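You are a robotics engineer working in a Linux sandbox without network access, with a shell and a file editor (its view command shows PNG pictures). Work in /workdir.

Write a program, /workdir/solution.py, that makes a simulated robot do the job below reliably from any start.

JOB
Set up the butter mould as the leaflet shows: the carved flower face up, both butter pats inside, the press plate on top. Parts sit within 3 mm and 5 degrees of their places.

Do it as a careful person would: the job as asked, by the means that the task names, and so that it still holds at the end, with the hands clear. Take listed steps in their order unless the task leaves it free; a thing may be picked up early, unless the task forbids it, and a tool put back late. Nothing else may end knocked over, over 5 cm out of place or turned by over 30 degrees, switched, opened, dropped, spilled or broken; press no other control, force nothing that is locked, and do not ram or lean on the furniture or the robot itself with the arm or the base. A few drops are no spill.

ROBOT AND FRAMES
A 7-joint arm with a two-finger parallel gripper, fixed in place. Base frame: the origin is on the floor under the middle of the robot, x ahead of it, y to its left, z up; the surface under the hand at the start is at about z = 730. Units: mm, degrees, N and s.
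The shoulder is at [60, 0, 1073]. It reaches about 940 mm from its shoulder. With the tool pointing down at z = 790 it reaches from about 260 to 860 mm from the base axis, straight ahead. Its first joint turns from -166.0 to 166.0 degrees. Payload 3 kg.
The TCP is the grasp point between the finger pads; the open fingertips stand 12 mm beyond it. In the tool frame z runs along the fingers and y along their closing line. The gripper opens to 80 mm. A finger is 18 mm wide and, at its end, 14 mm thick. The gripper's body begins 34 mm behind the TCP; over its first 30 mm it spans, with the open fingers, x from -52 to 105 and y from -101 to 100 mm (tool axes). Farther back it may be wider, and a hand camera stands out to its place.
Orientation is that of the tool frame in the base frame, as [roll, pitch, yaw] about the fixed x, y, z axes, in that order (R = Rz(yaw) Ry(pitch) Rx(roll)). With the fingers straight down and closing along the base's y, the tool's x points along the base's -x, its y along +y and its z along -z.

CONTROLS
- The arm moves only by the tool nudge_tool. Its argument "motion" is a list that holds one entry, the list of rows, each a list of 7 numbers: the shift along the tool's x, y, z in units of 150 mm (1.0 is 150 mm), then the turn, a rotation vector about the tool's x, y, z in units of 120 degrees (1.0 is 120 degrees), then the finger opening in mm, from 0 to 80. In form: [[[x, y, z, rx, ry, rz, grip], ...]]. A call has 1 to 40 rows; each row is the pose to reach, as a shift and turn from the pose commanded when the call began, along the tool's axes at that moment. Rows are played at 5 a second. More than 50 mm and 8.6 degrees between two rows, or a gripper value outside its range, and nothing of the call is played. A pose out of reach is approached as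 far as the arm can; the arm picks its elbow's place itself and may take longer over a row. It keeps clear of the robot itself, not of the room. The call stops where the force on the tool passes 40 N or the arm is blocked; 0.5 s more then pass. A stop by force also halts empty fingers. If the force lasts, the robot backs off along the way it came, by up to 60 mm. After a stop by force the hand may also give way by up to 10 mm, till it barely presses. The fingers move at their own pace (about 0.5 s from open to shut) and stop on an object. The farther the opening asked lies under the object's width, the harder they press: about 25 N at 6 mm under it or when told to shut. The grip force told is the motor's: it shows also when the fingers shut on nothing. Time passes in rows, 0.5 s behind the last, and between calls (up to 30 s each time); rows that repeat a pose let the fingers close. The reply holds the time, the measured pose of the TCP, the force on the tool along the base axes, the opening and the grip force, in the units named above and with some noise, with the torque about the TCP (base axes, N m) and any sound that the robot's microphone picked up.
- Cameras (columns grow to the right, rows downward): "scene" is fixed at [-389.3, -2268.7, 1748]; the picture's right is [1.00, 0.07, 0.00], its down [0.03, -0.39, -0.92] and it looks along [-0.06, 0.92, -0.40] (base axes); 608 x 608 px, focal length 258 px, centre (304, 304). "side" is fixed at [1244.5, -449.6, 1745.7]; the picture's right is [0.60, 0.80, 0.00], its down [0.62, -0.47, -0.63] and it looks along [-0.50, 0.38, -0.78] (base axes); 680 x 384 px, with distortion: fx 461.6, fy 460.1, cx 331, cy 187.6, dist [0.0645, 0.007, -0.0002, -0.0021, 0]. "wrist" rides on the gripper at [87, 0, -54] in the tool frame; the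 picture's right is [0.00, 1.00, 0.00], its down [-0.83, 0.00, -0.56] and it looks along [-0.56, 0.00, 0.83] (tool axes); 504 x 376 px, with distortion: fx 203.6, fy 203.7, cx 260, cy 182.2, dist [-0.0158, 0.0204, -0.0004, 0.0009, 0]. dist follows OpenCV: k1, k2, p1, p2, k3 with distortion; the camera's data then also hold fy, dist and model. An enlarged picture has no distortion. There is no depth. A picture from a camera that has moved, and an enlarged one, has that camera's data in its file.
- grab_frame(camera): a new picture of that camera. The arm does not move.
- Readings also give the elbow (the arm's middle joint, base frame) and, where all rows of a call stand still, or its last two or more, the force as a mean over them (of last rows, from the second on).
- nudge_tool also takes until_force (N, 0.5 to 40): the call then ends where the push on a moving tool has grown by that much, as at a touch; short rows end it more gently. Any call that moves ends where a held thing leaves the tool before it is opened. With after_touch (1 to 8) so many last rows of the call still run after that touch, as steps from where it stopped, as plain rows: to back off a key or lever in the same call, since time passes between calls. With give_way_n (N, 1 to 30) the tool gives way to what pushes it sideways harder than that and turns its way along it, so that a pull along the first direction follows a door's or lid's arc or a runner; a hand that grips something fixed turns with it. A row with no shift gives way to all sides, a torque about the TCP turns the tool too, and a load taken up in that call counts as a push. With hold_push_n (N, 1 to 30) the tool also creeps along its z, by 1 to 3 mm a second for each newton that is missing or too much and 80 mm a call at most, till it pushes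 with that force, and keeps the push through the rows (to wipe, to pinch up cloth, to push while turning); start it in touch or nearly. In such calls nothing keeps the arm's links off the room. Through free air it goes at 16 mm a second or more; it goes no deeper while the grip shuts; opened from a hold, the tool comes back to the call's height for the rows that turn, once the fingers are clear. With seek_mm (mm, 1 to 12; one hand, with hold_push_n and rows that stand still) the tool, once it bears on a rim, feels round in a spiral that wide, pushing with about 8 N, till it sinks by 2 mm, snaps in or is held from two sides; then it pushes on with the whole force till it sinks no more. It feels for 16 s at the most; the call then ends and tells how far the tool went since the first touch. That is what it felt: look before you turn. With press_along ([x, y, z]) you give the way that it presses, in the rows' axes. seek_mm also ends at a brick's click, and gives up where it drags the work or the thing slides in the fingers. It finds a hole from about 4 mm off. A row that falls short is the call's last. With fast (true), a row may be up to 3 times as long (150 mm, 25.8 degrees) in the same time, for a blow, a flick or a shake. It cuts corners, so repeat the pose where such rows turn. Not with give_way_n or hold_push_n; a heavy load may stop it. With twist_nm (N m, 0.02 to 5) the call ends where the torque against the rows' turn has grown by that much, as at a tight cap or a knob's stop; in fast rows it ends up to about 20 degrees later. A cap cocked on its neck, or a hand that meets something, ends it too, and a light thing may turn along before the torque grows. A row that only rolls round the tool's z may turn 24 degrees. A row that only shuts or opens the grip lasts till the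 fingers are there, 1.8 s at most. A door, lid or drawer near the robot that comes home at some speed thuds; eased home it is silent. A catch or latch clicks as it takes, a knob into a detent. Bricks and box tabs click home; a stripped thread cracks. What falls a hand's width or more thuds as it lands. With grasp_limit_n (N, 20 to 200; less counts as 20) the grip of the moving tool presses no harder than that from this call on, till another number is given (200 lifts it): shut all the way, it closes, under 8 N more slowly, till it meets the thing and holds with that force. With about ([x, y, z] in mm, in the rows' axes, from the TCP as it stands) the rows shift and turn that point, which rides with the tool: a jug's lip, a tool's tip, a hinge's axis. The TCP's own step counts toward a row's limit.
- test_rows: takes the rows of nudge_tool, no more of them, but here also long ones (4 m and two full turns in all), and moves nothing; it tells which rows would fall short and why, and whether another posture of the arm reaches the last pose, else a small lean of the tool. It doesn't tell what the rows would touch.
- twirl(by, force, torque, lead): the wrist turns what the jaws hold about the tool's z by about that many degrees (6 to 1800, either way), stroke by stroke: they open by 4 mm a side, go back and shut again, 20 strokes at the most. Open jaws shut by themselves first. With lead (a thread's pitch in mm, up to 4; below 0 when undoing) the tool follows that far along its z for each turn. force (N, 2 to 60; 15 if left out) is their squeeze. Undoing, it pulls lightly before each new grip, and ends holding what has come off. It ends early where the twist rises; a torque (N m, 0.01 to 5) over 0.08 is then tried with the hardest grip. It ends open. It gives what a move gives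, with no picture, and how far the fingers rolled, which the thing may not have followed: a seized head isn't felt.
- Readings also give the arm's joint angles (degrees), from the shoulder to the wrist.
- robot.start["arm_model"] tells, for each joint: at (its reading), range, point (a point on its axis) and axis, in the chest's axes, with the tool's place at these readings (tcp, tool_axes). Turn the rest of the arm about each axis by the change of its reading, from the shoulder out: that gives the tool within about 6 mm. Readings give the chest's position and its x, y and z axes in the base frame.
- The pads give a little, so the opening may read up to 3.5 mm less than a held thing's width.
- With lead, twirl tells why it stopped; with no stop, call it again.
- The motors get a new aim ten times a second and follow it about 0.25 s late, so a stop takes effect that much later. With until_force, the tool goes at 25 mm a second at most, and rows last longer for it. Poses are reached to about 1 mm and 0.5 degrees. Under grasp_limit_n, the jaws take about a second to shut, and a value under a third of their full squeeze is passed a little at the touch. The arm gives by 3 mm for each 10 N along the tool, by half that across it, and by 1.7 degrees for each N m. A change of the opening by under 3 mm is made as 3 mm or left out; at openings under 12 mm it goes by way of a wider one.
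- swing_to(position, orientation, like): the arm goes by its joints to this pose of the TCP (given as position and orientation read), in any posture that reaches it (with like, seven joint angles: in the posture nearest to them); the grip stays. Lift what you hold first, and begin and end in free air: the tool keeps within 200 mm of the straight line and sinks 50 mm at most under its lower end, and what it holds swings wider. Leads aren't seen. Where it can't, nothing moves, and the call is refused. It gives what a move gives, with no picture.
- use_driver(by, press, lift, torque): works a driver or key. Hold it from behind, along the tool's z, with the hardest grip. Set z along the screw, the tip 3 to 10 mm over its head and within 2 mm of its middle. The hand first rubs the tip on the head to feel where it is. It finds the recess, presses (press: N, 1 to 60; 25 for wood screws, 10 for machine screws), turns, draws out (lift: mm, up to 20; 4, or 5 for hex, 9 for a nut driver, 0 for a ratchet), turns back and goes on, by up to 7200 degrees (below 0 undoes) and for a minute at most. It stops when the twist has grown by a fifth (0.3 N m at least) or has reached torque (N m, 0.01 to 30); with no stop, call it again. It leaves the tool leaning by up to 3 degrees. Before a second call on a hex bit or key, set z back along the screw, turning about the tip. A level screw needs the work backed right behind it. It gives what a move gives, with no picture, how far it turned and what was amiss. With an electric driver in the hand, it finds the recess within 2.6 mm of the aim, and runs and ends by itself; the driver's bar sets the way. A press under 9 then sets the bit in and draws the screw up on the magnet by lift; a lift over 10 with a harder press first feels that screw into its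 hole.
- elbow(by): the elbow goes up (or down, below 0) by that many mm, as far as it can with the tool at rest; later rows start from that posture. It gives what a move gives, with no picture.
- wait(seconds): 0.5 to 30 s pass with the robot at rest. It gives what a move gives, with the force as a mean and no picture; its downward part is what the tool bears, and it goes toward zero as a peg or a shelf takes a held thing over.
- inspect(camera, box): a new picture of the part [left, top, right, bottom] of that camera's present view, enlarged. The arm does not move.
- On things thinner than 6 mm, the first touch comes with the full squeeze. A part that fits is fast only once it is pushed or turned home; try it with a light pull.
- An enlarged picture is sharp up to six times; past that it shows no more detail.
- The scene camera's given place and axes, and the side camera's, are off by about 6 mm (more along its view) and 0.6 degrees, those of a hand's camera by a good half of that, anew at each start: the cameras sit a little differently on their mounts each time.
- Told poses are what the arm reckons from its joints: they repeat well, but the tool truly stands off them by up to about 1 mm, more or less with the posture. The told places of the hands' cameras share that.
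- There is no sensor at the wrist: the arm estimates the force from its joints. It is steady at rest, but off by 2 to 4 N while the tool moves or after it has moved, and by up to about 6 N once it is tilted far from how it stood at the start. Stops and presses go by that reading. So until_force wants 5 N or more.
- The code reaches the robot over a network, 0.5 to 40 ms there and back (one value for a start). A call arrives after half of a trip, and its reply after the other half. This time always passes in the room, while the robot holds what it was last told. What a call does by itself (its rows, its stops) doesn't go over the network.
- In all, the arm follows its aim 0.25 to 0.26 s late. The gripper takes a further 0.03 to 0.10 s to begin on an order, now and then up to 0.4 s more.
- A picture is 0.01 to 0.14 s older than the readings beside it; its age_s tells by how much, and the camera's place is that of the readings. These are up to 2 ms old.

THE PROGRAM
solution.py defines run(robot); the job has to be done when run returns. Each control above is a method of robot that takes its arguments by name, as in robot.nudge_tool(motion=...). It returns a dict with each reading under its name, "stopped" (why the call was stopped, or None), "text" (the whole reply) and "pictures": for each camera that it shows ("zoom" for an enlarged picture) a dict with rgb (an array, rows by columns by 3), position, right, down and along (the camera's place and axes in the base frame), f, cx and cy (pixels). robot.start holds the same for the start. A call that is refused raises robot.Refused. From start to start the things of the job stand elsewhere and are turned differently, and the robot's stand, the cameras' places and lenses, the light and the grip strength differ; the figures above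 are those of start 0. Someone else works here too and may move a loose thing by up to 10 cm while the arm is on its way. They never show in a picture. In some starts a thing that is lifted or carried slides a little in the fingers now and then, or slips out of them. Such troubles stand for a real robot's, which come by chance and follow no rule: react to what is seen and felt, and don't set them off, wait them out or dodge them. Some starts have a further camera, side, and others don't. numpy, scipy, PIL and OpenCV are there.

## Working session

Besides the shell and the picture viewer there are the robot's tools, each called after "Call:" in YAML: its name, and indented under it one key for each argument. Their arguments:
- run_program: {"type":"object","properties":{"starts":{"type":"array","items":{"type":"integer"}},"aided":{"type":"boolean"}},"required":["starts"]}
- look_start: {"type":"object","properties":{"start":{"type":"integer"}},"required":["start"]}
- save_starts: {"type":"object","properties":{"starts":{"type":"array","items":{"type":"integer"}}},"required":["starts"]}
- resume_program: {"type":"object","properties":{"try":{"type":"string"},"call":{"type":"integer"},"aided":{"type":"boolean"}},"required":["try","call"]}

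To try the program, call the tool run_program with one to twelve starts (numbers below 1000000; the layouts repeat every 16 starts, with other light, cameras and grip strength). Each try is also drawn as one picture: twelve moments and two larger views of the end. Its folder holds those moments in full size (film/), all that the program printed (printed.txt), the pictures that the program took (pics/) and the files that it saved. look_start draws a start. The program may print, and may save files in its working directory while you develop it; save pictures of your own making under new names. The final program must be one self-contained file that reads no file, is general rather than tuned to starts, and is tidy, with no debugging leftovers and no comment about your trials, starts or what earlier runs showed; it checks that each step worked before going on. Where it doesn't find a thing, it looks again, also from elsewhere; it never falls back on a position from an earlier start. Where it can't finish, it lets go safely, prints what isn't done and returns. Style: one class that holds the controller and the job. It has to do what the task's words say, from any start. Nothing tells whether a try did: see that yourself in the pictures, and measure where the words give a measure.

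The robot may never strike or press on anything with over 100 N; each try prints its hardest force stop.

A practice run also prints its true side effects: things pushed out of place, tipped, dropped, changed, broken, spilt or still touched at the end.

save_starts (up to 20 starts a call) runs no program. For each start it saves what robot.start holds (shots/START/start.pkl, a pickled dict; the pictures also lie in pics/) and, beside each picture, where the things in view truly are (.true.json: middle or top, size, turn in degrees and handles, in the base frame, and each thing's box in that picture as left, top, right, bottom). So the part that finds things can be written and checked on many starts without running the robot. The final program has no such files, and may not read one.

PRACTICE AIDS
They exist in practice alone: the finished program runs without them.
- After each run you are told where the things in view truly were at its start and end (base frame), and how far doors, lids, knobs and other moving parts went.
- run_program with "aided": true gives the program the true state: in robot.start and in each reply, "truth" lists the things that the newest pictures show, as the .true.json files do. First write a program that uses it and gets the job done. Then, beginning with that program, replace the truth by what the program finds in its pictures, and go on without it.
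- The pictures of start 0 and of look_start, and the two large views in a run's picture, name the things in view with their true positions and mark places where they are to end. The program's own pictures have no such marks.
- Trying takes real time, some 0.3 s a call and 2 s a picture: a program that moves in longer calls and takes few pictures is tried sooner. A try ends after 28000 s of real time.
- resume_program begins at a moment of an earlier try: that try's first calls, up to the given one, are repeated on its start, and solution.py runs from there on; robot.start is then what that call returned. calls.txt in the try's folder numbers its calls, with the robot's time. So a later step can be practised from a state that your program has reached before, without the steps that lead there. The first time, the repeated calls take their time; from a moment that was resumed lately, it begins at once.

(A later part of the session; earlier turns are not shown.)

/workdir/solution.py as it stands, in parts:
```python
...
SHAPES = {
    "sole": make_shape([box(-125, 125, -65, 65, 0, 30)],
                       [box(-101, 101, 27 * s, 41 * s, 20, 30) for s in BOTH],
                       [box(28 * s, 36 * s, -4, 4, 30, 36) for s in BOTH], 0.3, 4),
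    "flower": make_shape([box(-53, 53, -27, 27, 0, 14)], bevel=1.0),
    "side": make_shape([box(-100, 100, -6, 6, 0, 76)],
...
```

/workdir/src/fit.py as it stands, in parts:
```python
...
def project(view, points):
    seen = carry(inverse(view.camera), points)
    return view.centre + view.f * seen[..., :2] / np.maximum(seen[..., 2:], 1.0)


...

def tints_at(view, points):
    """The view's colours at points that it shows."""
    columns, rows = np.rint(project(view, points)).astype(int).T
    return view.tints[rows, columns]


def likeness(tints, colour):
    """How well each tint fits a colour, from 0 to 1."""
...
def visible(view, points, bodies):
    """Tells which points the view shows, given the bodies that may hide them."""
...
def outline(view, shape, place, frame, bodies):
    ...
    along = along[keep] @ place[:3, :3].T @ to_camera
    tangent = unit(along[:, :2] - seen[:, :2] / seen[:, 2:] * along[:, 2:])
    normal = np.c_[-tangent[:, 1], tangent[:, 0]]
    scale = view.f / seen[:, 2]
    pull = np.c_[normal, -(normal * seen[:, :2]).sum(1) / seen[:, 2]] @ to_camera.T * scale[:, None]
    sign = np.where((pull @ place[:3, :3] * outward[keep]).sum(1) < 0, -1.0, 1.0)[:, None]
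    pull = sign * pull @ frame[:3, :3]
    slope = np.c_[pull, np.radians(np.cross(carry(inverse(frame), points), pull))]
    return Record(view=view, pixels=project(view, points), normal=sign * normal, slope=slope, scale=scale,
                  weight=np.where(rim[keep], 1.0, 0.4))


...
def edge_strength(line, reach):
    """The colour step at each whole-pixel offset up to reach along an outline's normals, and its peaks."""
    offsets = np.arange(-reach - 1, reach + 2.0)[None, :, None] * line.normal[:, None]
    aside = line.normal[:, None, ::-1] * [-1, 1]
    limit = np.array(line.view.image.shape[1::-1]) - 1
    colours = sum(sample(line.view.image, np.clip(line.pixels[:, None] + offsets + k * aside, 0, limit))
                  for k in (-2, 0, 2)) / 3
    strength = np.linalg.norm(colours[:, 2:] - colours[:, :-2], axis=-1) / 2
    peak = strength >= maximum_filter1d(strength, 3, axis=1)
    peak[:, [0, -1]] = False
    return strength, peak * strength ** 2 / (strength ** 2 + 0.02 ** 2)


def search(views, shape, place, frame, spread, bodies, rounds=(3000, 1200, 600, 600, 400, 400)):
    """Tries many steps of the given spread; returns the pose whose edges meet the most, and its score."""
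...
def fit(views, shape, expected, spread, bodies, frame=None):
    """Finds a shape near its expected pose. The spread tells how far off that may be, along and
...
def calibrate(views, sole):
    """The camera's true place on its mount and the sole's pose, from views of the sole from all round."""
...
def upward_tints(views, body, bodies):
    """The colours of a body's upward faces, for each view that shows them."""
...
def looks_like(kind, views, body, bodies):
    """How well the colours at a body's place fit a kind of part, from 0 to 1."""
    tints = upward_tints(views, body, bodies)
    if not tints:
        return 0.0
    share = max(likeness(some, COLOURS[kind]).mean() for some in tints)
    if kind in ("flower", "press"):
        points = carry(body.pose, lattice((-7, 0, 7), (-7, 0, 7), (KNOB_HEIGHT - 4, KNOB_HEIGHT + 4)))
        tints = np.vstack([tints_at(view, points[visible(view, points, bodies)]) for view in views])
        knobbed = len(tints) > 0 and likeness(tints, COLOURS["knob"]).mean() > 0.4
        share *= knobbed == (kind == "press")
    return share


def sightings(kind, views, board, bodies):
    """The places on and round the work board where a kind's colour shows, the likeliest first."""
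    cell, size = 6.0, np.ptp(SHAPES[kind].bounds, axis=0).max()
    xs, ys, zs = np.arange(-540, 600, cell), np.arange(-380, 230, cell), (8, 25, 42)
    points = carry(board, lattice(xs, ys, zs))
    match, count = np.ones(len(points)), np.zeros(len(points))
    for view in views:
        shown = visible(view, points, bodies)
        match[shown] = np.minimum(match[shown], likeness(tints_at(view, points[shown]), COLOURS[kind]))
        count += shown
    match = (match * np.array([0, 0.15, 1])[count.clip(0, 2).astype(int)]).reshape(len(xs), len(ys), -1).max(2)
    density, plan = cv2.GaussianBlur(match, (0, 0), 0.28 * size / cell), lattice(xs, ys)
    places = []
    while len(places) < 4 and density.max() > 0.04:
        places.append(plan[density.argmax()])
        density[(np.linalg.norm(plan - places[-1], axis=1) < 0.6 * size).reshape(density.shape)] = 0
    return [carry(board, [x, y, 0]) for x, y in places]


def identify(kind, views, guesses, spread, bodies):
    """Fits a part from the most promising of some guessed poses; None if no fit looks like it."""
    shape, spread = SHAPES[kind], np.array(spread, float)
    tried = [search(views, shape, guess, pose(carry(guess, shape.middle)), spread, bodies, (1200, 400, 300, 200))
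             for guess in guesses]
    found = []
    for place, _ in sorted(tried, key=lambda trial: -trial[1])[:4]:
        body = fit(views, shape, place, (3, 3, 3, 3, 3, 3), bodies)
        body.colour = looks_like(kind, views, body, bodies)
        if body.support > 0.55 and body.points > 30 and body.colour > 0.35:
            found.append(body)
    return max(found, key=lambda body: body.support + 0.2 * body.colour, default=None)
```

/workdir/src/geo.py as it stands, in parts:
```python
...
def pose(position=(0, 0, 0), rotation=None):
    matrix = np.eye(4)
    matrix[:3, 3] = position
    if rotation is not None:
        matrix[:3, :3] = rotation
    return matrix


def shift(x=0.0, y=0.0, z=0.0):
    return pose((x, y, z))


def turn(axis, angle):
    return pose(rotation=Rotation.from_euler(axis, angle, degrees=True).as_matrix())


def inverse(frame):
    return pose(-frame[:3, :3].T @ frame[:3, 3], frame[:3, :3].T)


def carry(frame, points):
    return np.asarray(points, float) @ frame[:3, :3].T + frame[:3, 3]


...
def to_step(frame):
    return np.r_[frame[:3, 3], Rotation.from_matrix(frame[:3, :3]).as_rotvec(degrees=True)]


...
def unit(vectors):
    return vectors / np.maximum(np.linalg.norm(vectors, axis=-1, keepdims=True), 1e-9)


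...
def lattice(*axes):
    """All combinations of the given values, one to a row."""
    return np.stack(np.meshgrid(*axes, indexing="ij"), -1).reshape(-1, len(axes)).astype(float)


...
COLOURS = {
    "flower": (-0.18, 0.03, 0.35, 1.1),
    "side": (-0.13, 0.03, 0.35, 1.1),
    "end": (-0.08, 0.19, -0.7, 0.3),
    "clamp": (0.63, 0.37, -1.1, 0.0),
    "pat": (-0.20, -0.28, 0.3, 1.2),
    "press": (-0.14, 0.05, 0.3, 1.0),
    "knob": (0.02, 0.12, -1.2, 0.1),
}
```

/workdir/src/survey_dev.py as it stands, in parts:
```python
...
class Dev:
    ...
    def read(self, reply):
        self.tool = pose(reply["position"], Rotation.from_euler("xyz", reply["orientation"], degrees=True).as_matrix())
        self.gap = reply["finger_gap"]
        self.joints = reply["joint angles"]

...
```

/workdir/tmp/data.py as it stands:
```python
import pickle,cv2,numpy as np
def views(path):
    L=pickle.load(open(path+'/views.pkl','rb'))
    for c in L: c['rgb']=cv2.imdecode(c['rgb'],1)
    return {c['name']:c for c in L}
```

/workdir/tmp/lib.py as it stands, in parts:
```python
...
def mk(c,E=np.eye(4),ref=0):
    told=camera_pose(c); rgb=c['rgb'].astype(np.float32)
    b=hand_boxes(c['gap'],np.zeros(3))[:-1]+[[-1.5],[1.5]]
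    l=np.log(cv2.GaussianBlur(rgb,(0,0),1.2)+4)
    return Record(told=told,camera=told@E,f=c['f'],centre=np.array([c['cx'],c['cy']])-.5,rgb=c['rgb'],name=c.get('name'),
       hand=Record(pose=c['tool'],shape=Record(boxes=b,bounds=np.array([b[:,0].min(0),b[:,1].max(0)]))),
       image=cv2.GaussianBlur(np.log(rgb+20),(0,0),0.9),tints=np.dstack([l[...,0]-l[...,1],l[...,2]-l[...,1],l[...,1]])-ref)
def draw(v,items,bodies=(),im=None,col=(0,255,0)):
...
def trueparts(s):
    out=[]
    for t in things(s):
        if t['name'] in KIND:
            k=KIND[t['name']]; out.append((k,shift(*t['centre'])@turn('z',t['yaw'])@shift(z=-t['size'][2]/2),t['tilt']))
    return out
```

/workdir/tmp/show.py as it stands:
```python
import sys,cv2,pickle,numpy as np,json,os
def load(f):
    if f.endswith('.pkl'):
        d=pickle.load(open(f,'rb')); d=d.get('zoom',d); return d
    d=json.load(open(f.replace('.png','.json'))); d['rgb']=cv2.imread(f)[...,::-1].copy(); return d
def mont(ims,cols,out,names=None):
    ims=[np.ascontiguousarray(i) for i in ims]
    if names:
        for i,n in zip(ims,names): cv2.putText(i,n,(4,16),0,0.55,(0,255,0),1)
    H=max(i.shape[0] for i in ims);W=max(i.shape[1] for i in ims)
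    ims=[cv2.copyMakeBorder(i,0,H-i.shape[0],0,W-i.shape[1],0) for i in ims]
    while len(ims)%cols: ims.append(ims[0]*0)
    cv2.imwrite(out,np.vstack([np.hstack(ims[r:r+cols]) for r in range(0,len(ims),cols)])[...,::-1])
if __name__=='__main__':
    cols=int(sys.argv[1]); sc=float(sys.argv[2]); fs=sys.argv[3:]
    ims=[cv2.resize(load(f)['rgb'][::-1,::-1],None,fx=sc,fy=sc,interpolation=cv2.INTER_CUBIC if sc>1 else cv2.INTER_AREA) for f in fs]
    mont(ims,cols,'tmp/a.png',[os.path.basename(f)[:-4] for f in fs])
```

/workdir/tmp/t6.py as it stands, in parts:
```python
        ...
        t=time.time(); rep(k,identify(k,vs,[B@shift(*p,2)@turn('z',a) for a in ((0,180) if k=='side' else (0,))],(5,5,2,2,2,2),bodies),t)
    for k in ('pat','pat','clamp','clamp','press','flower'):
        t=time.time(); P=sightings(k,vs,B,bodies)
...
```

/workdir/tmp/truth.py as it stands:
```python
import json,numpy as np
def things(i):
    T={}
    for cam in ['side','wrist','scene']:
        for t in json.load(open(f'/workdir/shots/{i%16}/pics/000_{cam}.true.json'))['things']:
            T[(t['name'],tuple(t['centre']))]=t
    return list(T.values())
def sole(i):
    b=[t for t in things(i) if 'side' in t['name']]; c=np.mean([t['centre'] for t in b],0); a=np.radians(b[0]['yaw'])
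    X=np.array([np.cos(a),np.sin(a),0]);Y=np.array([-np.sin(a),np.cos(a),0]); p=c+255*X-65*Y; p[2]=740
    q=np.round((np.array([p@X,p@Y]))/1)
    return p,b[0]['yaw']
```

View /workdir/tmp/a.png

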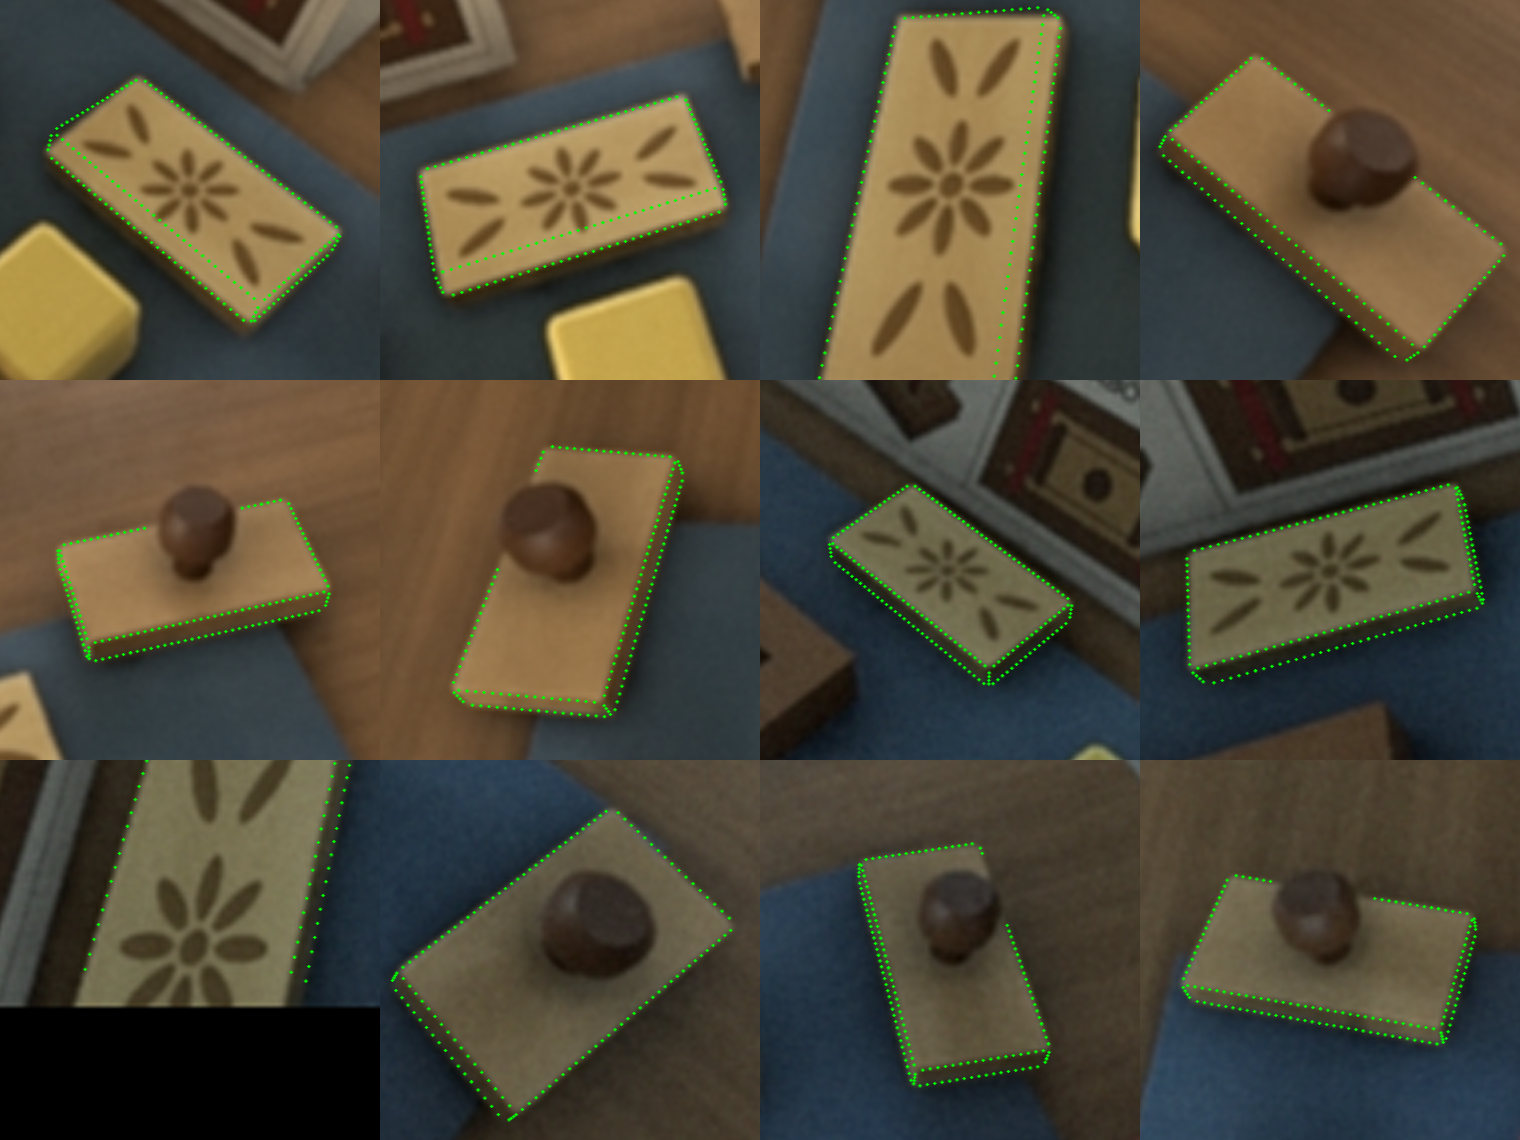

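```bash
cd /workdir && python3 - <<'E'
s=open('src/fit.py').read()
s=s.replace('''    return Record(view=view, pixels=project(view, points), normal=sign * normal, slope=slope, scale=scale,
                  weight=np.where(rim[keep], 1.0, 0.4))''','''    lit = ((np.array([face1, face2]) @ place[2, :3] > 0.6) & (facing > 0.08)).any(0)
    return Record(view=view, pixels=project(view, points), normal=sign * normal, slope=slope, scale=scale,
                  weight=np.select([lit & rim, lit, rim], [1.0, 0.7, 0.5], 0.25)[keep])''')
s=s.replace('''    strength = np.linalg.norm(colours[:, 2:] - colours[:, :-2], axis=-1) / 2
''','''    level = gaussian_filter1d(colours, 6, axis=1)[:, 1:-1] + 20
    strength = np.linalg.norm((colours[:, 2:] - colours[:, :-2]) / level, axis=-1) / 2
''')
s=s.replace("COLOURS[\"knob\"]).mean() > 0.4","COLOURS[\"knob\"]).mean() > 0.25")
open('src/fit.py','w').write(s)
s=open('src/geo.py').read()
s=s.replace('"knob": (0.02, 0.12, -1.2, 0.1)','"knob": (-0.06, 0.17, -1.2, 0.1)')
open('src/geo.py','w').write(s)
s=open('tmp/lib.py').read()
s=s.replace("cv2.GaussianBlur(np.log(rgb+20),(0,0),0.9)","cv2.GaussianBlur(rgb,(0,0),0.9)")
open('tmp/lib.py','w').write(s)
E
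cat > tmp/t1.py <<'E'
from lib import *
for s in (2,3,6,10,13,0):
    V=loadviews(f'runs/008_start{s}'); p,a=truesole(s); M=pose(p)@turn('z',a)
    vs=[mk(V[f'cal{i}']) for i in range(10)]
    t=time.time(); E,S=calibrate(vs,M); print(s,'E',to_step(E),'sole',to_step(inverse(M)@S),time.time()-t)
    pickle.dump((E,S),open(f'tmp/cal{s}.pkl','wb'))
    for sub in ([0,1,3,5,7],[1,4,6,7,8],[0,2,3,5,8]):
        E,S=calibrate([vs[i] for i in sub],M); print('     ',to_step(E),'sole',to_step(inverse(M)@S))
E
python3 tmp/t1.py; python3 tmp/t6.py
```

```text
2 E [ 1.09  0.7   7.01 -0.36 -0.02  0.03] sole [ 0.25  0.27 -0.49 -0.   -0.    0.21] 0.9747223854064941
      [ 1.18  0.63  6.94 -0.37 -0.05  0.03] sole [ 0.31  0.34 -0.44 -0.01 -0.01  0.2 ]
      [ 1.09  1.27  6.58 -0.34  0.01 -0.02] sole [ 0.03  0.2   0.07  0.   -0.    0.25]
      [ 0.96  0.75  6.78 -0.37 -0.01  0.11] sole [ 0.37  0.35 -0.27  0.   -0.01  0.13]
3 E [ 4.31 -0.    4.32  0.11 -0.13 -0.23] sole [-0.01 -0.45  0.83  0.    0.01 -0.18] 0.8675386905670166
      [ 4.24  0.42  3.6   0.07 -0.11 -0.23] sole [-0.07 -0.5   1.78  0.    0.01 -0.19]
      [ 4.09  0.91  3.85  0.15 -0.07 -0.25] sole [ 0.1  -0.56  1.76  0.    0.01 -0.15]
      [ 4.05 -0.49  4.15  0.02 -0.05 -0.36] sole [-0.08 -0.43  0.88  0.    0.01 -0.02]
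6 E [ 1.65 -2.33 -1.22 -0.47 -0.17  0.33] sole [-0.15 -0.06 -0.15 -0.01  0.05  0.  ] 0.8349385261535645
      [ 1.3  -2.68 -0.91 -0.49 -0.07  0.16] sole [-0.05 -0.04 -0.56 -0.01  0.02  0.2 ]
      [ 0.83 -2.11 -1.39 -0.44  0.06  0.16] sole [-0.12 -0.09 -0.12 -0.01  0.03  0.25]
      [ 1.51 -2.41 -1.21 -0.49 -0.14  0.23] sole [-0.25 -0.06 -0.12  0.    0.02  0.11]
10 E [ 1.21  0.77 -7.35 -0.14  0.24  0.27] sole [ 0.58 -0.48  0.38 -0.02  0.01  0.08] 0.8752505779266357
      [ 1.69  0.37 -7.16 -0.2   0.15  0.32] sole [ 0.51 -0.61  0.01 -0.01 -0.    0.  ]
      [ 1.22  1.35 -7.49 -0.07  0.23  0.31] sole [ 0.64 -0.39  0.67 -0.01  0.01  0.03]
      [ 1.08 -0.11 -6.21 -0.19  0.29  0.09] sole [ 0.5  -0.61 -0.81 -0.01 -0.    0.27]
13 E [ 3.88 -0.89 -8.3  -0.08  0.3   0.1 ] sole [-0.33  0.39 -0.33 -0.01  0.   -0.08] 0.7386655807495117
      [ 3.83 -1.29 -7.92 -0.12  0.32  0.08] sole [-0.27  0.3  -0.83 -0.   -0.   -0.06]
      [ 3.77 -0.2  -8.66 -0.03  0.32  0.08] sole [-0.38  0.36  0.23 -0.01  0.01 -0.05]
      [ 3.75 -1.54 -7.19 -0.09  0.34  0.  ] sole [-0.36  0.38 -1.52 -0.   -0.01  0.01]
0 E [-1.91  0.82  5.19  0.08  0.2   0.04] sole [-0.38  0.32  0.06 -0.   -0.01 -0.01] 0.7739496231079102
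      [-1.59  0.44  5.3   0.05  0.14 -0.01] sole [-0.32  0.29 -0.16  0.   -0.01  0.02]
      [-1.66  1.    5.03  0.09  0.11  0.11] sole [-0.52  0.33  0.16  0.    0.   -0.13]
      [-1.65  0.9   4.51  0.03  0.15  0.09] sole [-0.29  0.36  0.84  0.   -0.01 -0.08]
2 board [-0.51 -0.17 -1.32  0.06 -0.13 -0.07] 0.799432907023456
    side [ 0.21 -0.55 -1.83 -0.81 -0.09  0.27] 0.97 377 0.83 0.2
    side [-0.02  0.42 -2.08 -0.4  -0.29  0.05] 0.92 396 0.92 0.2
    end [-0.85 -0.64  0.49 -0.23  1.52  0.27] 0.92 287 0.89 0.1
    end [-1.57 -0.67  0.21 -0.1   2.24  0.24] 0.92 262 0.93 0.1
    pat [ 0.08 -0.14 -0.79  0.79 -0.46  0.05] 1.0 202 0.98 0.7
    pat [ 0.58  0.03 -0.47  0.27 -0.58 -0.04] 1.0 184 0.97 0.5
    clamp [ 0.38 -0.56  1.12  0.07 -0.65  0.11] 0.93 440 0.93 1.0
    clamp [-2.11 -1.17 -2.24 -6.98  1.1   0.42] 0.9 335 0.96 1.2
    press none 0.8
    press none 1.3
    press none 1.8
    press none 2.3
    flower [-0.4  -0.75 -0.24 -0.76  0.68  0.04] 0.91 419 0.87 1.3
3 board [-0.44  0.41 -0.19 -0.05 -0.03  0.15] 0.8547246250510215
    side [-0.06 -1.1   1.29 -0.18 -0.09 -0.18] 0.93 382 0.83 0.2
    side [ 0.14  0.62  1.01  0.5  -0.2  -0.33] 0.96 341 0.91 0.2
    end [-0.56 -0.08  1.98 -0.04  0.9  -0.14] 0.95 290 0.83 0.1
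    end [-2.54 -0.1   2.13 -0.12  2.21 -0.23] 0.91 279 0.97 0.1
    pat [-0.91  0.45  2.57  0.31  2.61  0.94] 0.99 183 0.98 0.5
    pat [-0.25  0.73  1.89  0.63  0.3   0.05] 1.0 212 0.95 0.5
    clamp [ 0.83  0.6   2.16 -0.2   0.29  0.01] 0.97 397 0.96 1.0
    clamp [-0.07 -0.13  2.78  0.33 -0.33  0.33] 0.88 337 0.95 0.7
    press none 0.7
    press none 1.1
    press none 1.4
    press none 2.0
    flower [-0.73  0.3   2.59 -2.66 -0.53  0.07] 0.85 449 0.86 0.7
6 board [-0.24  0.15 -0.7   0.04 -0.03  0.01] 0.8478476616927958
    side [ 0.15 -0.3   0.26 -0.34  0.    0.03] 0.95 379 0.86 0.2
    side [ 0.2   0.06  0.19 -0.03 -0.15 -0.14] 0.95 350 0.91 0.2
    end [-0.81 -0.44  1.95 -0.11  1.18 -0.11] 0.93 287 0.9 0.1
    end [-1.46 -0.18  2.07 -0.03  2.11 -0.3 ] 0.86 279 0.95 0.1
    pat [ 0.28  0.06  1.06 -0.6   0.53 -0.14] 1.0 212 0.97 0.5
    pat [ 0.05  0.32  0.51 -0.18 -0.03 -0.14] 1.0 189 0.98 0.5
    clamp [ 1.42 -4.47  1.44 -7.72 -0.97  0.82] 0.91 424 0.94 0.7
    clamp [-0.08  0.18  0.07 -0.55  0.23  0.48] 0.98 422 0.95 0.7
    press none 0.7
    press none 1.1
    press none 1.5
    press none 1.8
    flower [ 0.51 -0.03  0.94 -1.97 -0.55  0.07] 0.86 430 0.87 0.7
10 board [-0.42 -0.06 -1.1   0.01 -0.08 -0.07] 0.7996042738907894
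    side [ 1.11 -0.56  1.06 -0.22 -0.08  0.07] 0.94 425 0.83 0.2
    side [ 1.02  0.12  0.88  0.47 -0.29 -0.12] 0.96 343 0.89 0.2
    end [ 0.26 -0.99  2.41 -0.41  0.97  0.06] 0.91 288 0.88 0.1
    end [ 0.06 -0.74  2.24 -0.08  1.49 -0.5 ] 0.87 277 0.95 0.1
    pat [-0.26  0.54  1.04  1.8  -0.75 -0.4 ] 0.99 194 0.98 0.5
    pat [ 0.04  0.01  1.75 -2.63  0.9  -0.52] 1.0 234 0.94 0.5
    clamp [ 0.66  0.67  2.25  0.2  -0.62  0.64] 0.95 420 0.94 0.7
    clamp [-0.81  3.75  1.25  7.97 -0.03  0.11] 0.9 491 0.94 0.9
    press none 0.9
    press none 1.3
    press none 1.6
    press none 2.0
    flower [-0.09  1.08  1.41 -1.42 -1.09  1.24] 0.87 409 0.82 0.7
13 board [-0.21  0.35 -0.59 -0.07 -0.03  0.11] 0.8558318754769416
    side [ 0.01  0.15 -0.05 -0.14 -0.23 -0.13] 0.94 429 0.91 0.2
    side [-0.03  0.82 -0.29  0.41 -0.26 -0.25] 0.96 362 0.92 0.2
    end [-1.08  0.35 -0.04 -0.    0.45 -0.03] 0.93 297 0.88 0.1
    end [-1.26  0.52 -0.23  0.11  0.63 -0.21] 0.95 279 0.92 0.1
    pat [ 1.29 -0.17  0.6  -1.03 -1.06 -0.2 ] 1.0 198 0.97 0.4
    pat [ 0.8   0.21  0.32 -0.08 -0.21  0.16] 1.0 234 0.89 0.5
    clamp [-0.09  0.15 -0.64  0.75 -1.01 -0.12] 0.87 337 0.98 0.6
    clamp [ 1.03  2.89  1.51  5.48 -0.28  0.19] 0.93 433 0.94 0.7
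    press none 0.6
    press none 0.9
    press none 1.3
    press none 1.7
    flower [-0.44 -0.65  1.16 -2.12  0.63 -0.18] 0.93 407 0.88 0.8
0 board [-0.18  0.4  -0.48 -0.05 -0.05  0.05] 0.8565640658496385
    side [-0.42  0.06  0.28 -0.15 -0.03 -0.02] 0.93 384 0.84 0.2
    side [-0.38  0.76  0.21  0.45 -0.13 -0.13] 0.95 373 0.9 0.2
    end [-1.12  0.25  0.2   0.11  0.39 -0.05] 0.96 297 0.86 0.1
    end [-1.11  0.25  0.22  0.05  0.53 -0.3 ] 0.9 258 0.92 0.1
    pat [ 0.35 -0.07  1.17 -2.49  0.4  -0.18] 1.0 190 0.98 0.7
    pat [ 1.16 -0.55  1.1  -1.73 -1.28 -0.31] 1.0 212 0.98 0.6
    clamp [1.16 3.02 2.46 6.51 0.32 0.01] 0.95 436 0.99 0.8
    clamp [-0.16 -0.7  -0.36 -0.71  0.88  1.34] 0.94 283 0.95 1.0
    press none 0.7
    press none 1.1
    press none 1.4
    press none 1.9
    flower [ 0.08  0.33  1.57  1.73 -0.45  0.33] 0.88 447 0.87 0.8
```

```bash
cd /workdir && cat > tmp/t8.py <<'E'
from lib import *
for s in (2,3):
    V=loadviews(f'runs/008_start{s}'); E,S=pickle.load(open(f'tmp/cal{s}.pkl','rb'))
    sole=Record(shape=SOLE,pose=S)
    ref=np.median(np.vstack(upward_tints([mk(V[f'cal{i}'],E) for i in range(10)],sole,[])),0)
    vs=[mk(V[k],E,ref) for k in ('loose0','loose1','loose2','rack0','rack1')]
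    B=S@shift(y=10)
    bodies=[sole,Record(shape=LEAFLET,pose=B@LEAFLET_PLACE),Record(shape=WORK_BOARD,pose=B@shift(z=-1))]
    for k,T,tilt in trueparts(s):
        if k=='press':
            b=fit(vs,SHAPES[k],T,(3,3,3,4,4,3),bodies); print(T[:3,3],b.support,b.points,looks_like(k,vs,b,bodies),[len(t) for t in upward_tints(vs,b,bodies)])
    print(sightings('press',vs,B,bodies))
E
python3 tmp/t8.py
```

```text
[ 730. -290.  740.] 0.9151221244143722 432 0.8432391 [96, 85, 103]
[array([ 743.11, -193.92,  739.51]), array([825.24, 328.38, 739.47]), array([500.94, 411.22, 739.5 ]), array([819.  , 394.36, 739.47])]
[817. 378. 740.] 0.9522234749746669 423 0.9123095 [108, 107, 97]
[array([375.7 , 864.03, 740.91]), array([679.78, 430.3 , 740.78]), array([329.18, 910.85, 740.93]), array([ 99.37, 690.97, 740.93])]
```

```bash
cd /workdir && cat >> tmp/t8.py <<'E'
    ims=globals().setdefault('ims',[])
    xs, ys, zs = np.arange(-540, 600, 6), np.arange(-380, 230, 6), (8, 25, 42)
    points = carry(B, lattice(xs, ys, zs))
    match, count = np.ones(len(points)), np.zeros(len(points))
    for view in vs:
        shown = visible(view, points, bodies)
        match[shown] = np.minimum(match[shown], likeness(tints_at(view, points[shown]), COLOURS['press']))
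        count += shown
    m=(match * np.array([0, 0.15, 1])[count.clip(0, 2).astype(int)]).reshape(len(xs), len(ys), -1).max(2)
    ims.append(cv2.resize(np.dstack([(m.T[::-1]*255).astype(np.uint8)]*3),None,fx=2.6,fy=2.6))
    for v in vs[0:2]: ims.append(np.dstack([(likeness(v.tints,COLOURS['press'])*255).astype(np.uint8)[::-1,::-1]]*3))
mont(ims,3,'tmp/a.png')
E
python3 tmp/t8.py >/dev/null
```

```text
(no output)
```

View /workdir/tmp/a.png

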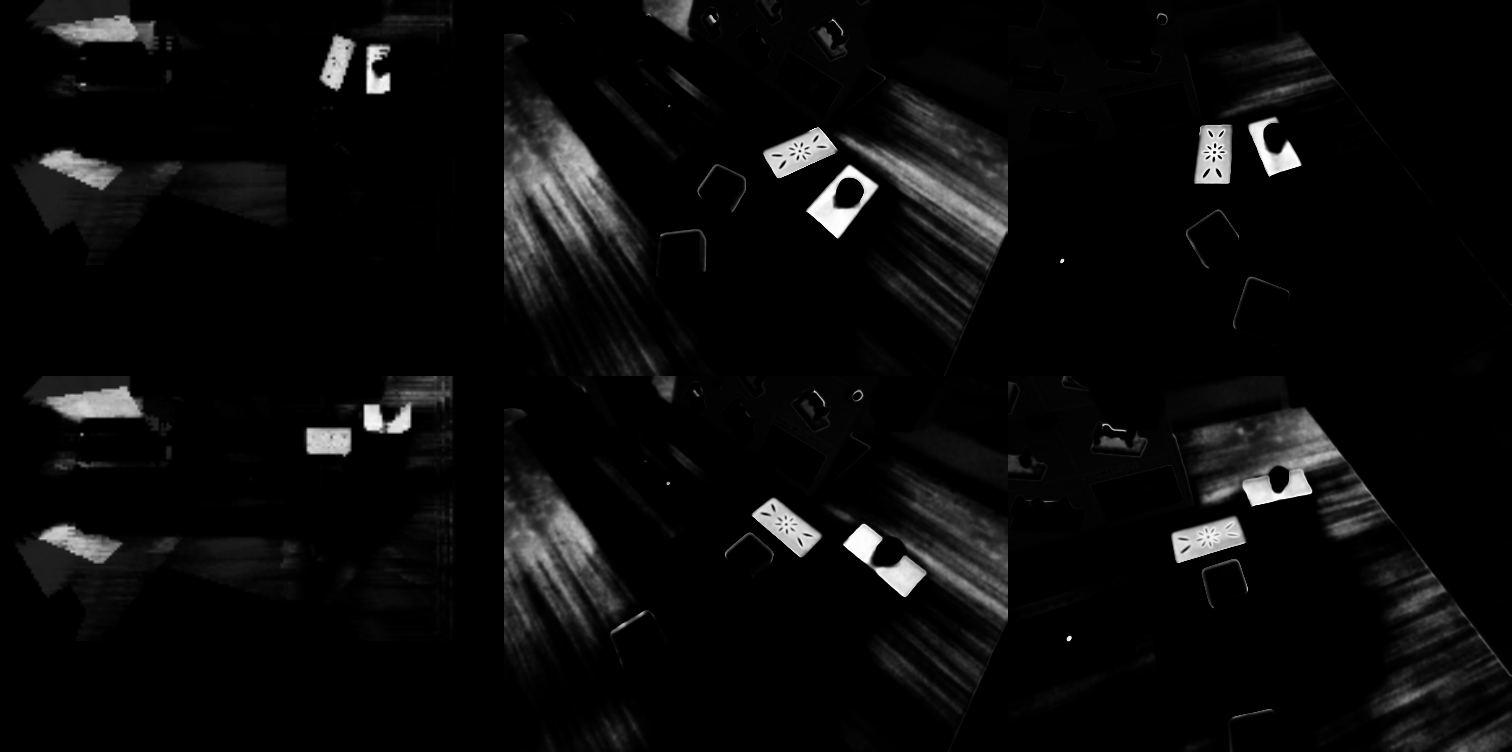

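```bash
cd /workdir && python3 - <<'E'
s=open('src/fit.py').read()
s=s.replace('''        count += shown
''','''        count += shown & (unit(view.camera[:3, 3] - points)[:, 2] > 0.65)
''')
s=s.replace('''    density, plan = cv2.GaussianBlur(match, (0, 0), 0.28 * size / cell), lattice(xs, ys)
    places = []
    while len(places) < 4 and density.max() > 0.04:''','''    density = cv2.GaussianBlur(match, (0, 0), 0.25 * size / cell) - 0.8 * cv2.GaussianBlur(match, (0, 0), size / cell)
    plan, places = lattice(xs, ys), []
    while len(places) < 6 and density.max() > 0.025:''')
s=s.replace("< 0.6 * size).reshape","< 0.45 * size).reshape")
open('src/fit.py','w').write(s)
E
python3 tmp/t6.py | grep -v "side\|end"
```

```text
2 board [-0.51 -0.17 -1.32  0.06 -0.13 -0.07] 0.799432907023456
    pat [ 0.08 -0.14 -0.79  0.79 -0.46  0.05] 1.0 202 0.98 0.7
    pat [ 0.58  0.03 -0.47  0.27 -0.58 -0.04] 1.0 184 0.97 0.6
    clamp [ 0.38 -0.56  1.1   0.05 -0.65  0.11] 0.93 440 0.93 0.8
    clamp [-2.03 -0.28 -2.9  -2.44  1.03  0.31] 0.9 320 0.96 0.7
    press none 0.7
    press none 1.1
    press none 1.4
    press none 1.7
    press none 2.1
    press none 2.4
    flower [-0.4  -0.75 -0.24 -0.76  0.68  0.04] 0.91 419 0.87 0.7
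3 board [-0.44  0.41 -0.19 -0.05 -0.03  0.15] 0.8547246250510215
    pat [-0.91  0.45  2.57  0.31  2.61  0.94] 0.99 183 0.98 0.4
    pat [-0.25  0.73  1.89  0.63  0.3   0.05] 1.0 212 0.95 0.4
    clamp [ 0.83  0.6   2.16 -0.2   0.29  0.01] 0.97 397 0.96 0.7
    clamp [-0.05 -0.15  2.78  0.27 -0.35  0.32] 0.88 336 0.95 0.7
    press none 0.7
    press none 1.0
    press none 1.3
    press none 1.7
    press none 2.1
    press none 2.3
    flower [-0.72  0.38  2.67 -2.49 -0.6   0.1 ] 0.85 449 0.87 0.7
6 board [-0.24  0.15 -0.7   0.04 -0.03  0.01] 0.8478476616927958
    pat [ 0.28  0.06  1.06 -0.6   0.53 -0.14] 1.0 212 0.97 0.4
    pat [ 0.05  0.32  0.51 -0.18 -0.03 -0.14] 1.0 189 0.98 0.5
    clamp [ 1.42 -4.47  1.44 -7.72 -0.97  0.82] 0.91 424 0.94 0.7
    clamp [-0.08  0.18  0.07 -0.55  0.23  0.48] 0.98 422 0.95 0.7
    press none 0.6
    press none 1.0
    press none 1.3
    press none 1.6
    press none 2.0
    press none 2.3
    flower [ 0.51 -0.03  0.94 -1.97 -0.55  0.07] 0.86 430 0.87 0.7
10 board [-0.42 -0.06 -1.1   0.01 -0.08 -0.07] 0.7996042738907894
    pat [-0.3   0.74  1.67  1.1  -0.11  0.48] 0.99 178 0.98 0.4
    pat [ 0.04  0.01  1.75 -2.63  0.9  -0.52] 1.0 234 0.94 0.5
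    clamp [ 0.64  0.63  2.23  0.13 -0.58  0.65] 0.95 420 0.94 0.7
    clamp [-0.91  3.53  1.33  7.61  0.23  0.28] 0.89 491 0.94 0.8
    press none 0.6
    press none 1.0
    press none 1.3
    press none 1.7
    press none 2.2
    press none 2.6
    flower [-0.09  1.08  1.41 -1.42 -1.09  1.24] 0.87 409 0.82 0.7
13 board [-0.21  0.35 -0.59 -0.07 -0.03  0.11] 0.8558318754769416
    pat [ 1.29 -0.17  0.6  -1.03 -1.06 -0.2 ] 1.0 198 0.97 0.4
    pat [ 0.8   0.21  0.32 -0.08 -0.21  0.16] 1.0 234 0.89 0.5
    clamp [-0.09  0.15 -0.64  0.75 -1.01 -0.12] 0.87 337 0.98 0.7
    clamp [0.64 2.85 1.14 5.66 0.18 0.21] 0.93 432 0.94 0.7
    press none 0.6
    press none 0.9
    press none 1.3
    press none 1.5
    press none 1.9
    press none 2.3
    flower [-0.44 -0.65  1.16 -2.12  0.63 -0.18] 0.93 407 0.88 0.7
0 board [-0.18  0.4  -0.48 -0.05 -0.05  0.05] 0.8565640658496385
    pat [ 0.35 -0.07  1.17 -2.49  0.4  -0.18] 1.0 190 0.98 0.4
    pat [ 1.16 -0.55  1.1  -1.73 -1.28 -0.31] 1.0 212 0.98 0.5
    clamp [1.16 3.02 2.46 6.51 0.32 0.01] 0.95 436 0.99 0.7
    clamp [-0.61 -0.74 -0.48 -0.78  1.4   1.37] 0.94 283 0.95 0.7
    press none 0.6
    press none 1.0
    press none 1.3
    press none 1.7
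    press none 2.1
    press [ 0.13  0.48  3.12 -0.41 -0.57 -0.14] 0.89 406 0.91 2.5
    flower [ 0.08  0.33  1.57  1.73 -0.45  0.33] 0.88 447 0.87 0.7
```

```bash
cd /workdir && cat > tmp/t8.py <<'E'
from lib import *
for s in (2,3):
    V=loadviews(f'runs/008_start{s}'); E,S=pickle.load(open(f'tmp/cal{s}.pkl','rb'))
    sole=Record(shape=SOLE,pose=S)
    ref=np.median(np.vstack(upward_tints([mk(V[f'cal{i}'],E) for i in range(10)],sole,[])),0)
    vs=[mk(V[k],E,ref) for k in ('loose0','loose1','loose2','rack0','rack1')]
    B=S@shift(y=10)
    bodies=[sole,Record(shape=LEAFLET,pose=B@LEAFLET_PLACE),Record(shape=WORK_BOARD,pose=B@shift(z=-1))]
    T=[T for k,T,tilt in trueparts(s) if k=='press'][0]
    print(carry(inverse(B),T[:3,3]),carry(inverse(B),np.array(sightings('press',vs,B,bodies))))
    print(carry(inverse(B),[v.camera[:3,3] for v in vs]))
E
python3 tmp/t8.py
```

```text
[330.04  68.55   0.48] [[ 234.   82.    0.]
 [-378. -152.    0.]
 [-288.  160.    0.]
 [-336. -176.   -0.]
 [ 324.   40.   -0.]
 [-336.  160.   -0.]]
[[ 341.31 -120.51  367.06]
 [ 224.92 -143.87  366.68]
 [ 154.6   -39.24  366.99]
 [-165.27   46.38  299.2 ]
 [-186.38  -91.31  299.5 ]]
[349.82 136.48  -0.75] [[ 210.   76.    0.]
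 [-300.  166.    0.]
 [-348.  160.    0.]
 [-378. -152.    0.]
 [-330. -170.    0.]
 [-252.  166.    0.]]
[[ 338.4  -110.54  365.81]
 [ 219.26 -131.71  366.65]
 [ 150.53  -23.71  366.12]
 [-166.29   53.65  298.86]
 [-188.96  -85.01  299.08]]
```

```bash
cd /workdir && python3 - <<'E'
s=open('src/fit.py').read()
s=s.replace('''        match[shown] = np.minimum(match[shown], likeness(tints_at(view, points[shown]), COLOURS[kind]))
''','''        like = likeness(view.tints, COLOURS[kind])
        if kind in PALE_WOOD:
            window = np.ones([int(100 * view.f / (view.camera[2, 3] - board[2, 3]))] * 2, np.uint8)
            standing_out = cv2.morphologyEx(view.tints[..., 2], cv2.MORPH_TOPHAT, window)
            like *= np.clip(standing_out / 0.1 - 1.7, 0, 1)
        match[shown] = np.minimum(match[shown], values_at(view, like, points[shown]))
''')
s=s.replace('''def tints_at(view, points):
    """The view's colours at points that it shows."""
    columns, rows = np.rint(project(view, points)).astype(int).T
    return view.tints[rows, columns]''','''def values_at(view, image, points):
    """An image's values at points that its view shows."""
    columns, rows = np.rint(project(view, points)).astype(int).T
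    return image[rows, columns]''')
s=s.replace("tints_at(view, points[","values_at(view, view.tints, points[")
open('src/fit.py','w').write(s)
s=open('src/geo.py').read()
s=s.replace('''    "knob": (-0.06, 0.17, -1.2, 0.1),
}
''','''    "knob": (-0.06, 0.17, -1.2, 0.1),
}
PALE_WOOD = ("flower", "side", "press")
''')
open('src/geo.py','w').write(s)
E
python3 tmp/t8.py;python3 tmp/t6.py | grep "press\|flower"
```

```text
[330.04  68.55   0.48] [[234.  82.   0.]
 [324.  40.  -0.]
 [258. 124.  -0.]
 [318.  88.   0.]
 [228.  34.   0.]
 [276.  58.   0.]]
[[ 341.31 -120.51  367.06]
 [ 224.92 -143.87  366.68]
 [ 154.6   -39.24  366.99]
 [-165.27   46.38  299.2 ]
 [-186.38  -91.31  299.5 ]]
[349.82 136.48  -0.75] [[ 216.   76.    0.]
 [ 330.  124.    0.]
 [-396. -140.    0.]
 [ 378.  118.    0.]
 [ 168.   76.    0.]
 [ 264.   82.    0.]]
[[ 338.4  -110.54  365.81]
 [ 219.26 -131.71  366.65]
 [ 150.53  -23.71  366.12]
 [-166.29   53.65  298.86]
 [-188.96  -85.01  299.08]]
    press none 0.7
    press none 1.1
    press [-68.99 -75.94  -0.97  -1.26  -1.31 -19.05] 0.78 299 0.66 1.4
    flower [-0.33 -0.76 -0.17 -0.85  0.62  0.02] 0.89 393 0.87 0.7
    press none 0.7
    press [-0.68  0.83  3.49 -1.26  0.79 -0.72] 0.95 423 0.91 1.1
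    flower [-0.72  0.38  2.67 -2.49 -0.6   0.1 ] 0.85 449 0.87 0.7
    press none 0.7
    press [ 4.85  2.28  1.31  2.88 -7.74 -0.45] 0.94 412 0.86 1.1
    flower [ 0.51 -0.03  0.94 -1.97 -0.55  0.07] 0.86 430 0.87 0.7
    press none 0.7
    press none 1.1
    press none 1.5
    press [13.02 -0.05  1.81 -2.97  2.58 -0.07] 0.7 404 0.64 1.9
    flower [-0.09  1.08  1.41 -1.42 -1.09  1.24] 0.87 409 0.82 0.7
    press none 0.7
    press none 1.1
    press none 1.4
    press none 1.9
    press none 2.2
    press none 2.5
    flower [-0.44 -0.65  1.16 -2.12  0.63 -0.18] 0.93 407 0.88 0.7
    press none 0.7
    press [-0.16 -0.43  3.04  0.48  0.6  -0.19] 0.89 406 0.91 1.1
    flower [ 0.08  0.33  1.57  1.73 -0.45  0.33] 0.88 447 0.87 0.7
```

```bash
cd /workdir && python3 - <<'E'
s=open('src/fit.py').read()
a=s.index('def sightings'); 
s=s[:a]+'''def sightings(kind, views, board, bodies):
    """The places on and round the work board where a kind's colour shows, the likeliest first."""
    cell, size = 6.0, np.ptp(SHAPES[kind].bounds, axis=0).max()
    xs, ys, zs = np.arange(-540, 600, cell), np.arange(-380, 230, cell), (6, 24, 42)
    points = carry(board, lattice(xs, ys, zs))
    match, count = np.ones(len(points)), np.zeros(len(points), int)
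    for view in views:
        like = likeness(view.tints, COLOURS[kind])
        if kind in PALE_WOOD:
            scale = view.f / (view.camera[2, 3] - board[2, 3])
            wide, narrow = (np.ones([int(length * scale)] * 2, np.uint8) for length in (100, 36))
            standing_out = cv2.morphologyEx(view.tints[..., 2], cv2.MORPH_TOPHAT, wide)
            like *= np.clip(standing_out / 0.1 - 1.4, 0, 1)
            like = cv2.morphologyEx(like, cv2.MORPH_CLOSE, narrow)
        shown = visible(view, points, bodies)
        match[shown] = np.minimum(match[shown], values_at(view, like, points[shown]))
        count += shown & (unit(view.camera[:3, 3] - points)[:, 2] > 0.65)
    match = (match * np.array([0, 0.3, 1])[count.clip(0, 2)]).reshape(len(xs), len(ys), -1).max(2)
    density = cv2.GaussianBlur(match, (0, 0), 0.3 * size / cell) - 0.6 * cv2.GaussianBlur(match, (0, 0), size / cell)
    plan, places = lattice(xs, ys), []
    while len(places) < 5 and density.max() > 0.02:
        places.append(plan[density.argmax()])
        density[(np.linalg.norm(plan - places[-1], axis=1) < 0.5 * size).reshape(density.shape)] = 0
    return [carry(board, [x, y, 0]) for x, y in places]


def identify(kind, views, guesses, spread, bodies):
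    """Fits a part from the most promising of some guessed poses; None if no fit looks like it."""
    shape, spread = SHAPES[kind], np.array(spread, float)
    for keep in (5, 3):
        tried = [search(views, shape, guess, pose(carry(guess, shape.middle)), spread, bodies, (1200, 400, 300, 200))
                 for guess in guesses]
        guesses = [place for place, _ in sorted(tried, key=lambda trial: -trial[1])[:keep]]
    found = [fit(views, shape, guess, np.minimum(spread, 3), bodies) for guess in guesses]
    for body in found:
        body.colour = looks_like(kind, views, body, bodies)
        body.score = body.support + 0.3 * body.colour
    found = [body for body in found if body.support > 0.6 and body.points > 30 and body.colour > 0.4]
    return max(found, key=lambda body: body.score, default=None)

'''
open('src/fit.py','w').write(s)
E
sed -i "s/'clamp','press','flower')/'clamp','flower','press')/" tmp/t6.py; python3 tmp/t6.py | grep "press\|flower"
```

```text
    flower [-0.39 -0.75 -0.22 -0.75  0.67  0.04] 0.91 422 0.87 0.8
    press [-1.   -0.19  1.29  1.53  0.51  0.15] 0.93 432 0.84 0.7
    flower [-0.72  0.35  2.64 -2.54 -0.65  0.12] 0.85 449 0.87 0.8
    press [-0.67  0.85  3.53 -1.24  0.8  -0.73] 0.95 423 0.91 0.8
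    flower [ 0.5  -0.02  0.95 -1.98 -0.47  0.03] 0.86 430 0.87 0.7
    press [  4.68   3.01   2.55   2.97 -10.08   0.92] 0.98 430 0.89 0.8
    flower [-0.1   1.09  1.41 -1.34 -1.02  1.19] 0.87 409 0.82 0.7
    press none 0.6
    press [ 0.73 -0.15  2.76  1.94  0.63  0.05] 0.96 431 0.89 1.1
    flower [-0.42 -0.64  1.18 -2.1   0.53 -0.17] 0.93 407 0.88 0.8
    press [ 3.86 -1.37 -3.32  0.84 -0.39 -0.88] 0.81 341 0.9 0.7
    flower [ 0.09  0.35  1.55  1.8  -0.45  0.33] 0.88 447 0.87 0.8
    press [ 0.04 -0.61  3.42 -0.14  0.47 -0.16] 0.89 425 0.91 0.8
```

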